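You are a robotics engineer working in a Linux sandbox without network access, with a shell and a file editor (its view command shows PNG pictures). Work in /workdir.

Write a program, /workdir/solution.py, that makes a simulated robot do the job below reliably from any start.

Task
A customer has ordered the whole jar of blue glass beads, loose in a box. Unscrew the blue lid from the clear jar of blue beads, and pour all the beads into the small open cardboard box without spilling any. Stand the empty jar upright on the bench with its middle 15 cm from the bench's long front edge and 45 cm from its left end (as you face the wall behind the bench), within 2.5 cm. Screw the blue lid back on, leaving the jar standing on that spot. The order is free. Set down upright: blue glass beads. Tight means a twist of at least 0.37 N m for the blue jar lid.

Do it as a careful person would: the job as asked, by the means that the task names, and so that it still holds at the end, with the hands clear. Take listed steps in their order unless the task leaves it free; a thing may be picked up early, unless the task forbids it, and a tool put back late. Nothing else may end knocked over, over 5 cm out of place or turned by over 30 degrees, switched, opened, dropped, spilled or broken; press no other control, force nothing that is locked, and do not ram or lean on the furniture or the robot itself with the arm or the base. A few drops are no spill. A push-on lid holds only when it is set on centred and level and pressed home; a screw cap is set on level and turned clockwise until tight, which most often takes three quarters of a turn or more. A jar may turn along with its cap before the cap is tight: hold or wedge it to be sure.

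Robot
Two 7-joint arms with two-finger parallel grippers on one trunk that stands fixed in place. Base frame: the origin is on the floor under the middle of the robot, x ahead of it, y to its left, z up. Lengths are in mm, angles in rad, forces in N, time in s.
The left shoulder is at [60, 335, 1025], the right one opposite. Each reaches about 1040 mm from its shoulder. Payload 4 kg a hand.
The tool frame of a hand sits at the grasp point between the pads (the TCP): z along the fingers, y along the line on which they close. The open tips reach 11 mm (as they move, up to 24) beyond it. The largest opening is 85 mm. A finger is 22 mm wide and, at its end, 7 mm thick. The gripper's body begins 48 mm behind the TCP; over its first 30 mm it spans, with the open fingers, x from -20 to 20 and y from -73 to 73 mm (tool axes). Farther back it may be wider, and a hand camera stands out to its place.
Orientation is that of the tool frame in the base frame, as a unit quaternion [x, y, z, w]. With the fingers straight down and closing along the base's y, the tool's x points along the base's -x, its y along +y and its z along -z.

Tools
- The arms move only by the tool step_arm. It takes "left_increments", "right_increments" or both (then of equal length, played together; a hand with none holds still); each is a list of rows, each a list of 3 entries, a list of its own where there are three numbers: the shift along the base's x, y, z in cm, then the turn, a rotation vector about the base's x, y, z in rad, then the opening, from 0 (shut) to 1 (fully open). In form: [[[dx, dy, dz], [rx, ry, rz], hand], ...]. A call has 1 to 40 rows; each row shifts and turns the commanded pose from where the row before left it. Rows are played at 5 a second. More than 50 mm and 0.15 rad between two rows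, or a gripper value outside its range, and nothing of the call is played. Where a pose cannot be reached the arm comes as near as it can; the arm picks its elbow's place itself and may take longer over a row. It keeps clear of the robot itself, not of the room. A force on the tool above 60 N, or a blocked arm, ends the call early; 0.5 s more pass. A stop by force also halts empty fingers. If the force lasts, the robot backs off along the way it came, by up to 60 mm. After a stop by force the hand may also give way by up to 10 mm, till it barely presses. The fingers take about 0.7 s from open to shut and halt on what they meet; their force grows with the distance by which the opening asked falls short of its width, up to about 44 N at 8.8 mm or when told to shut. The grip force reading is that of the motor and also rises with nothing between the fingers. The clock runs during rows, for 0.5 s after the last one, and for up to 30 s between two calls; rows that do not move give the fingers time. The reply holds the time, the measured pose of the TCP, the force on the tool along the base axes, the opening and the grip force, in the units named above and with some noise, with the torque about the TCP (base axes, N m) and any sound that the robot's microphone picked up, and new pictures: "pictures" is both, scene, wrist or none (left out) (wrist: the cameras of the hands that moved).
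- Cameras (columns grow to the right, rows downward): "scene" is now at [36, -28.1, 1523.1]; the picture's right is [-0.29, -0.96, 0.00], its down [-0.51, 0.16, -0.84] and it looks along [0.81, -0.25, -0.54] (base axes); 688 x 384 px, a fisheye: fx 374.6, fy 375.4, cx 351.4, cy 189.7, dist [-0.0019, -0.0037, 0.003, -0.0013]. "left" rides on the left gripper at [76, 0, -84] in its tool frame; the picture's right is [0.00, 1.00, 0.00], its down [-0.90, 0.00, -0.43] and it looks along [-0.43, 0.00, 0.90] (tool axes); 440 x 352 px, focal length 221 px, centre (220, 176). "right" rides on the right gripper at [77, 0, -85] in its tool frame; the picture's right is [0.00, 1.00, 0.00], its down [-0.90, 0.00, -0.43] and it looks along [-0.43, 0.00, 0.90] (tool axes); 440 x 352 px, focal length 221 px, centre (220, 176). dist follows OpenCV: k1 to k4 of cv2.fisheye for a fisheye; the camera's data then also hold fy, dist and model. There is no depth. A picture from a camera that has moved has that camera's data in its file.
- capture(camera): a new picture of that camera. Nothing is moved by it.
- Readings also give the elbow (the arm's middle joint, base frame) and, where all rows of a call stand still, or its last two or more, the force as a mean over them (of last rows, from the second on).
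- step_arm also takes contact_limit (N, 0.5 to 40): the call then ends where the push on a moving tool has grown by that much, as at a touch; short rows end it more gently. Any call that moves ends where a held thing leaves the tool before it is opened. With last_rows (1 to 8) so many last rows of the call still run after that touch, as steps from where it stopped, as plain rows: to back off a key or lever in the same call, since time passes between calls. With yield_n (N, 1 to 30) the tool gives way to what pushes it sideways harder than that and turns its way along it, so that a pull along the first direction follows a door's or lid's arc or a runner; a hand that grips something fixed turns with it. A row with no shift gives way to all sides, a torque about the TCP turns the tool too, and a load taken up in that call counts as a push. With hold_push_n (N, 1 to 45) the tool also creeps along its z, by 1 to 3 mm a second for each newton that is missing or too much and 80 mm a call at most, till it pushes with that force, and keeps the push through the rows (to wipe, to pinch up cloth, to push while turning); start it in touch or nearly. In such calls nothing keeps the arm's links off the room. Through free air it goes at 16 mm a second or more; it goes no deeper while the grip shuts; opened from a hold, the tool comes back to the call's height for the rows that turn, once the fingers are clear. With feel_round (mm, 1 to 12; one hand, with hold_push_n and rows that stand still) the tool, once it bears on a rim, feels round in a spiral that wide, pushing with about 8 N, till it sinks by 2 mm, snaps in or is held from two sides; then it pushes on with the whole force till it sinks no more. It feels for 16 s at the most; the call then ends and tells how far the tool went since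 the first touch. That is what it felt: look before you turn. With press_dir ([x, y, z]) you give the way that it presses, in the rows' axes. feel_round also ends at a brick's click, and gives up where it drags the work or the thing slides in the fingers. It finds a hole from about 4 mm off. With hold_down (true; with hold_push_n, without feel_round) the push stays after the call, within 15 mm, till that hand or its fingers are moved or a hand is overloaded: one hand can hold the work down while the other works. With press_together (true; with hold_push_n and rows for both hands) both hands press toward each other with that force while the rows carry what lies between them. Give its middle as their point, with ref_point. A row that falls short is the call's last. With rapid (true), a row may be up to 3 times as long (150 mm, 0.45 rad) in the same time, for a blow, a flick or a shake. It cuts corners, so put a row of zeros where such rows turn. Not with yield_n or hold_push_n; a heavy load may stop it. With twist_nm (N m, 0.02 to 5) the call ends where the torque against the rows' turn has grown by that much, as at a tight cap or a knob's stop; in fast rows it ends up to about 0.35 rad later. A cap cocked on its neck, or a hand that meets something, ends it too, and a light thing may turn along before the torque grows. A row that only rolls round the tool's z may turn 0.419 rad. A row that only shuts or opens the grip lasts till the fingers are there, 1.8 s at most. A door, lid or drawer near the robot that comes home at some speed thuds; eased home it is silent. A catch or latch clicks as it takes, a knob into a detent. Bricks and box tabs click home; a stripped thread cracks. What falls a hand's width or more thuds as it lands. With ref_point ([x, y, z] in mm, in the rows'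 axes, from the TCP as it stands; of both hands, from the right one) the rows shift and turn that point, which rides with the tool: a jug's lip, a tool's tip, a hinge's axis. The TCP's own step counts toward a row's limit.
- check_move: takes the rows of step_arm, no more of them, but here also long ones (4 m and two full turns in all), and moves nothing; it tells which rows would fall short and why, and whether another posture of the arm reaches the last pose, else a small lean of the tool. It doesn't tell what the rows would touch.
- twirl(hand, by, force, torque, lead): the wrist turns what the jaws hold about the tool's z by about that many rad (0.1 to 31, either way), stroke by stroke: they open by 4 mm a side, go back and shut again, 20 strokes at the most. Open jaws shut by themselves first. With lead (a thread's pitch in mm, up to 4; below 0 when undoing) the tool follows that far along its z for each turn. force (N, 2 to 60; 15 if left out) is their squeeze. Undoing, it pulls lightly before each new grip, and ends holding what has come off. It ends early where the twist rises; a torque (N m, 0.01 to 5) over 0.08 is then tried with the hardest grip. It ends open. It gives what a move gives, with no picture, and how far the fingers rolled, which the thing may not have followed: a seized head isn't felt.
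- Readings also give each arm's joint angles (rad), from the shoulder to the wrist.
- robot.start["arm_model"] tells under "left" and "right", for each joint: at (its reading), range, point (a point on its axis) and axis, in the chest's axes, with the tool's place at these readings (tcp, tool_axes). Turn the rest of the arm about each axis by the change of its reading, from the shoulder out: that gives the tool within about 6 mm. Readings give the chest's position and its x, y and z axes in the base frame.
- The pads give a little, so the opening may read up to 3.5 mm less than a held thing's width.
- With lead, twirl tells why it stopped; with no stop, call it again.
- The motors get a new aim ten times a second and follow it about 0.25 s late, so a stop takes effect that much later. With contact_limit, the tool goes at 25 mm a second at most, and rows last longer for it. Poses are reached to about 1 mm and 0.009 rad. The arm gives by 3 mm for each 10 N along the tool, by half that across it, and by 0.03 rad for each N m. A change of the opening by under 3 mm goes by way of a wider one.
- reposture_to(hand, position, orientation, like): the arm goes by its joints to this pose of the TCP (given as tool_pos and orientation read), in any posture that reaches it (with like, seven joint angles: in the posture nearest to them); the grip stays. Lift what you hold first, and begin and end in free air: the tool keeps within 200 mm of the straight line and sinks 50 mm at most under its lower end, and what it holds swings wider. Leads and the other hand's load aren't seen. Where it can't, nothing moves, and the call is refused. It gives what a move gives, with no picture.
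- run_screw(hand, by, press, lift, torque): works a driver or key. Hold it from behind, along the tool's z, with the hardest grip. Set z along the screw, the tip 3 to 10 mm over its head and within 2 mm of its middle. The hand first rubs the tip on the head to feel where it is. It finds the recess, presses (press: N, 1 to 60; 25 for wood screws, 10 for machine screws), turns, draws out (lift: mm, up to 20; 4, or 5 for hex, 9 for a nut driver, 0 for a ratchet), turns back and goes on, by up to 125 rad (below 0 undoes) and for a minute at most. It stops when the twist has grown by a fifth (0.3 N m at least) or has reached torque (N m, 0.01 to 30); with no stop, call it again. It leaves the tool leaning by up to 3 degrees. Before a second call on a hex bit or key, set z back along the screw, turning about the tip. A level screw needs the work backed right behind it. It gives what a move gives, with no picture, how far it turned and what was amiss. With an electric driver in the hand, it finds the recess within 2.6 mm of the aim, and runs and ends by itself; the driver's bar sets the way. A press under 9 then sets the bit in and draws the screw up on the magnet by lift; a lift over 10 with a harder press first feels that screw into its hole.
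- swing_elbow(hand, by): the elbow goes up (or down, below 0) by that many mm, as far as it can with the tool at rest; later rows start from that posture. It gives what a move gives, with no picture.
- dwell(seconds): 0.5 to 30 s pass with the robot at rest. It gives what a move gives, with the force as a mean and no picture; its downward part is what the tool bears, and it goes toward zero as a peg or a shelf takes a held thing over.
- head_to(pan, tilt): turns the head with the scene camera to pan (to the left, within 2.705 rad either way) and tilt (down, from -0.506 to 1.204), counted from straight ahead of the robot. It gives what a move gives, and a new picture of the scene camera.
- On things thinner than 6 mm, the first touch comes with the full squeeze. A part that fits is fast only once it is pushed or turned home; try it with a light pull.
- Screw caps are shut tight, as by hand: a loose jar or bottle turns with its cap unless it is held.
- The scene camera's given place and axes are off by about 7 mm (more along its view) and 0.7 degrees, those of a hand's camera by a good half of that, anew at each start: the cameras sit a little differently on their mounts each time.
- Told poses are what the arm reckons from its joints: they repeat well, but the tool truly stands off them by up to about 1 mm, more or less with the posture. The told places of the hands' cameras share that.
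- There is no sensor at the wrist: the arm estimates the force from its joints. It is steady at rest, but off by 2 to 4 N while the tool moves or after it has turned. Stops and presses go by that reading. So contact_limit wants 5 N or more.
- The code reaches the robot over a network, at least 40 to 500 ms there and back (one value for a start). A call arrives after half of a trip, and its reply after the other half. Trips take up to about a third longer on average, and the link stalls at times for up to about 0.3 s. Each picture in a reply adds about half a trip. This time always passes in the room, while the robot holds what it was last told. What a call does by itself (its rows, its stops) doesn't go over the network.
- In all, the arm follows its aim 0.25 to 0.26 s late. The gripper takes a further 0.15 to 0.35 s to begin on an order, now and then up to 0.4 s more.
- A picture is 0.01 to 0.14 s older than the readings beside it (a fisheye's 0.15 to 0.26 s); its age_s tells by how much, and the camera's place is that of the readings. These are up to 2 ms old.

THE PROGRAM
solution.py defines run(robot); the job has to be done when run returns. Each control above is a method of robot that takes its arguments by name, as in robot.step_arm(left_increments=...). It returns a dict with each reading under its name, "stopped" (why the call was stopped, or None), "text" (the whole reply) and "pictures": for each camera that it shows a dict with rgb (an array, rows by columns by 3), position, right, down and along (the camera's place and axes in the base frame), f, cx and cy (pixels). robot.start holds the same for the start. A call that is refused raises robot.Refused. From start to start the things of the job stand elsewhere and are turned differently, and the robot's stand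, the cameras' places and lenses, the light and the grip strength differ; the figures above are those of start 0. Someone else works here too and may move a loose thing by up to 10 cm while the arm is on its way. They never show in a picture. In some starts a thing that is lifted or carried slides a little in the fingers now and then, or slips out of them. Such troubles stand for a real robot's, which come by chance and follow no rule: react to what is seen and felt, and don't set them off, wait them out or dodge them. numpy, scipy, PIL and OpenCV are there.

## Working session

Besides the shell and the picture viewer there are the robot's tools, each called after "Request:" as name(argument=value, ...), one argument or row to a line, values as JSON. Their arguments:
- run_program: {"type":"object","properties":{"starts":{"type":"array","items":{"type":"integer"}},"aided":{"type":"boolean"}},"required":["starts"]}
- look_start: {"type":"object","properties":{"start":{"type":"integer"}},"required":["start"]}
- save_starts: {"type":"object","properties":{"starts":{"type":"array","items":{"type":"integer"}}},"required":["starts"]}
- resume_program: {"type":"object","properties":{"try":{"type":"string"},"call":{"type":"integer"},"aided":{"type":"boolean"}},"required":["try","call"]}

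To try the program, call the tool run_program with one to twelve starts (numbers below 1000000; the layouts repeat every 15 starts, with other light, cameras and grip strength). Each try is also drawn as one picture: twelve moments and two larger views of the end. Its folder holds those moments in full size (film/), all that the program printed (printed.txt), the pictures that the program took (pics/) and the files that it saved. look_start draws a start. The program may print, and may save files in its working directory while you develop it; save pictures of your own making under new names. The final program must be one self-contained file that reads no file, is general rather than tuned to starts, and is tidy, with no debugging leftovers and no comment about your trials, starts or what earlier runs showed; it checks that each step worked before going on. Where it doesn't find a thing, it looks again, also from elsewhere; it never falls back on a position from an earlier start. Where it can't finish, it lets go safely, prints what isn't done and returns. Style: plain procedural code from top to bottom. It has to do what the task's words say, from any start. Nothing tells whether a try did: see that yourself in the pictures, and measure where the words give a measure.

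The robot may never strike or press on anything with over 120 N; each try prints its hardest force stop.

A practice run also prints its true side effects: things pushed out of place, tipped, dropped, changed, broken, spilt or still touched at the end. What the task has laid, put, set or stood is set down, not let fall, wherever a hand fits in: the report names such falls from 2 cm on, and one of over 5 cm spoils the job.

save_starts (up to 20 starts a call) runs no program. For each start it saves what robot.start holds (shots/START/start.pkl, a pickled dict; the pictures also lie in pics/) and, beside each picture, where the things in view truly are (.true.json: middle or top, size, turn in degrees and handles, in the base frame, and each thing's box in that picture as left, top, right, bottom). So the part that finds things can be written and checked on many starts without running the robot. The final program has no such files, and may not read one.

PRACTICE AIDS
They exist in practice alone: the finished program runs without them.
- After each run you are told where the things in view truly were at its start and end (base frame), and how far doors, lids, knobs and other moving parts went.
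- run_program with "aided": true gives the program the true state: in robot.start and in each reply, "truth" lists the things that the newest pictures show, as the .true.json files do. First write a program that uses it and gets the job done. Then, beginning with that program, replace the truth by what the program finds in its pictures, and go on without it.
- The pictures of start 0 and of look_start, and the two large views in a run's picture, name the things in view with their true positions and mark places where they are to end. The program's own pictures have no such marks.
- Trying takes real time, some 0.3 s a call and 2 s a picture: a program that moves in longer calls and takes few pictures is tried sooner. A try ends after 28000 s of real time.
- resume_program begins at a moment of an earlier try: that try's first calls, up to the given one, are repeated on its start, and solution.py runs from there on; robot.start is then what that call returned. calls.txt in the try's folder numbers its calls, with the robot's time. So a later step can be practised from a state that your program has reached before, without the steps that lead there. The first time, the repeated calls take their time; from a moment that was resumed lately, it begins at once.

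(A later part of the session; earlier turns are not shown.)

```bash
cd /workdir; cmp solution.py runs/019_start100/solution.py && cmp solution.py runs/020_start900001/solution.py && echo "identical to the tested file"; python3 -m py_compile solution.py && echo compiles; wc -l solution.py; grep -nE "dbg|truth|open\(|pickle|imwrite" solution.py; grep -n "#" solution.py | cut -c1-130; grep -n "print(" solution.py
```

```text
identical to the tested file
compiles
972 solution.py
17:# The round blue parts: the lid on the jar, the ring that stays on the neck, and the lid alone.
22:# Side grips on the jar: the tool's pitch and its height above the jar's foot.
39:# Outer points of a gripper that holds the jar, in its tool frame.
51:# ---------------------------------------------------------------------------------------------------- geometry
119:# ---------------------------------------------------------------------------------------------------- pictures
304:# ------------------------------------------------------------------------------------------------------- moves
415:# --------------------------------------------------------------------------------------------------- the bench
469:# ----------------------------------------------------------------------------------------------------- the jar
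697:# ----------------------------------------------------------------------------------------------------- the lid
854:# ---------------------------------------------------------------------------------------------------- the pour
921:# ----------------------------------------------------------------------------------------------------- the job
966:            print(f"Stopped: {trouble}. Not done: {'; '.join(name for name, _ in steps[index:])}.")
970:                print(f"The hands could not be cleared: {further}.")
972:    print("Done: the jar is poured out into the box, closed and on its spot.")
```

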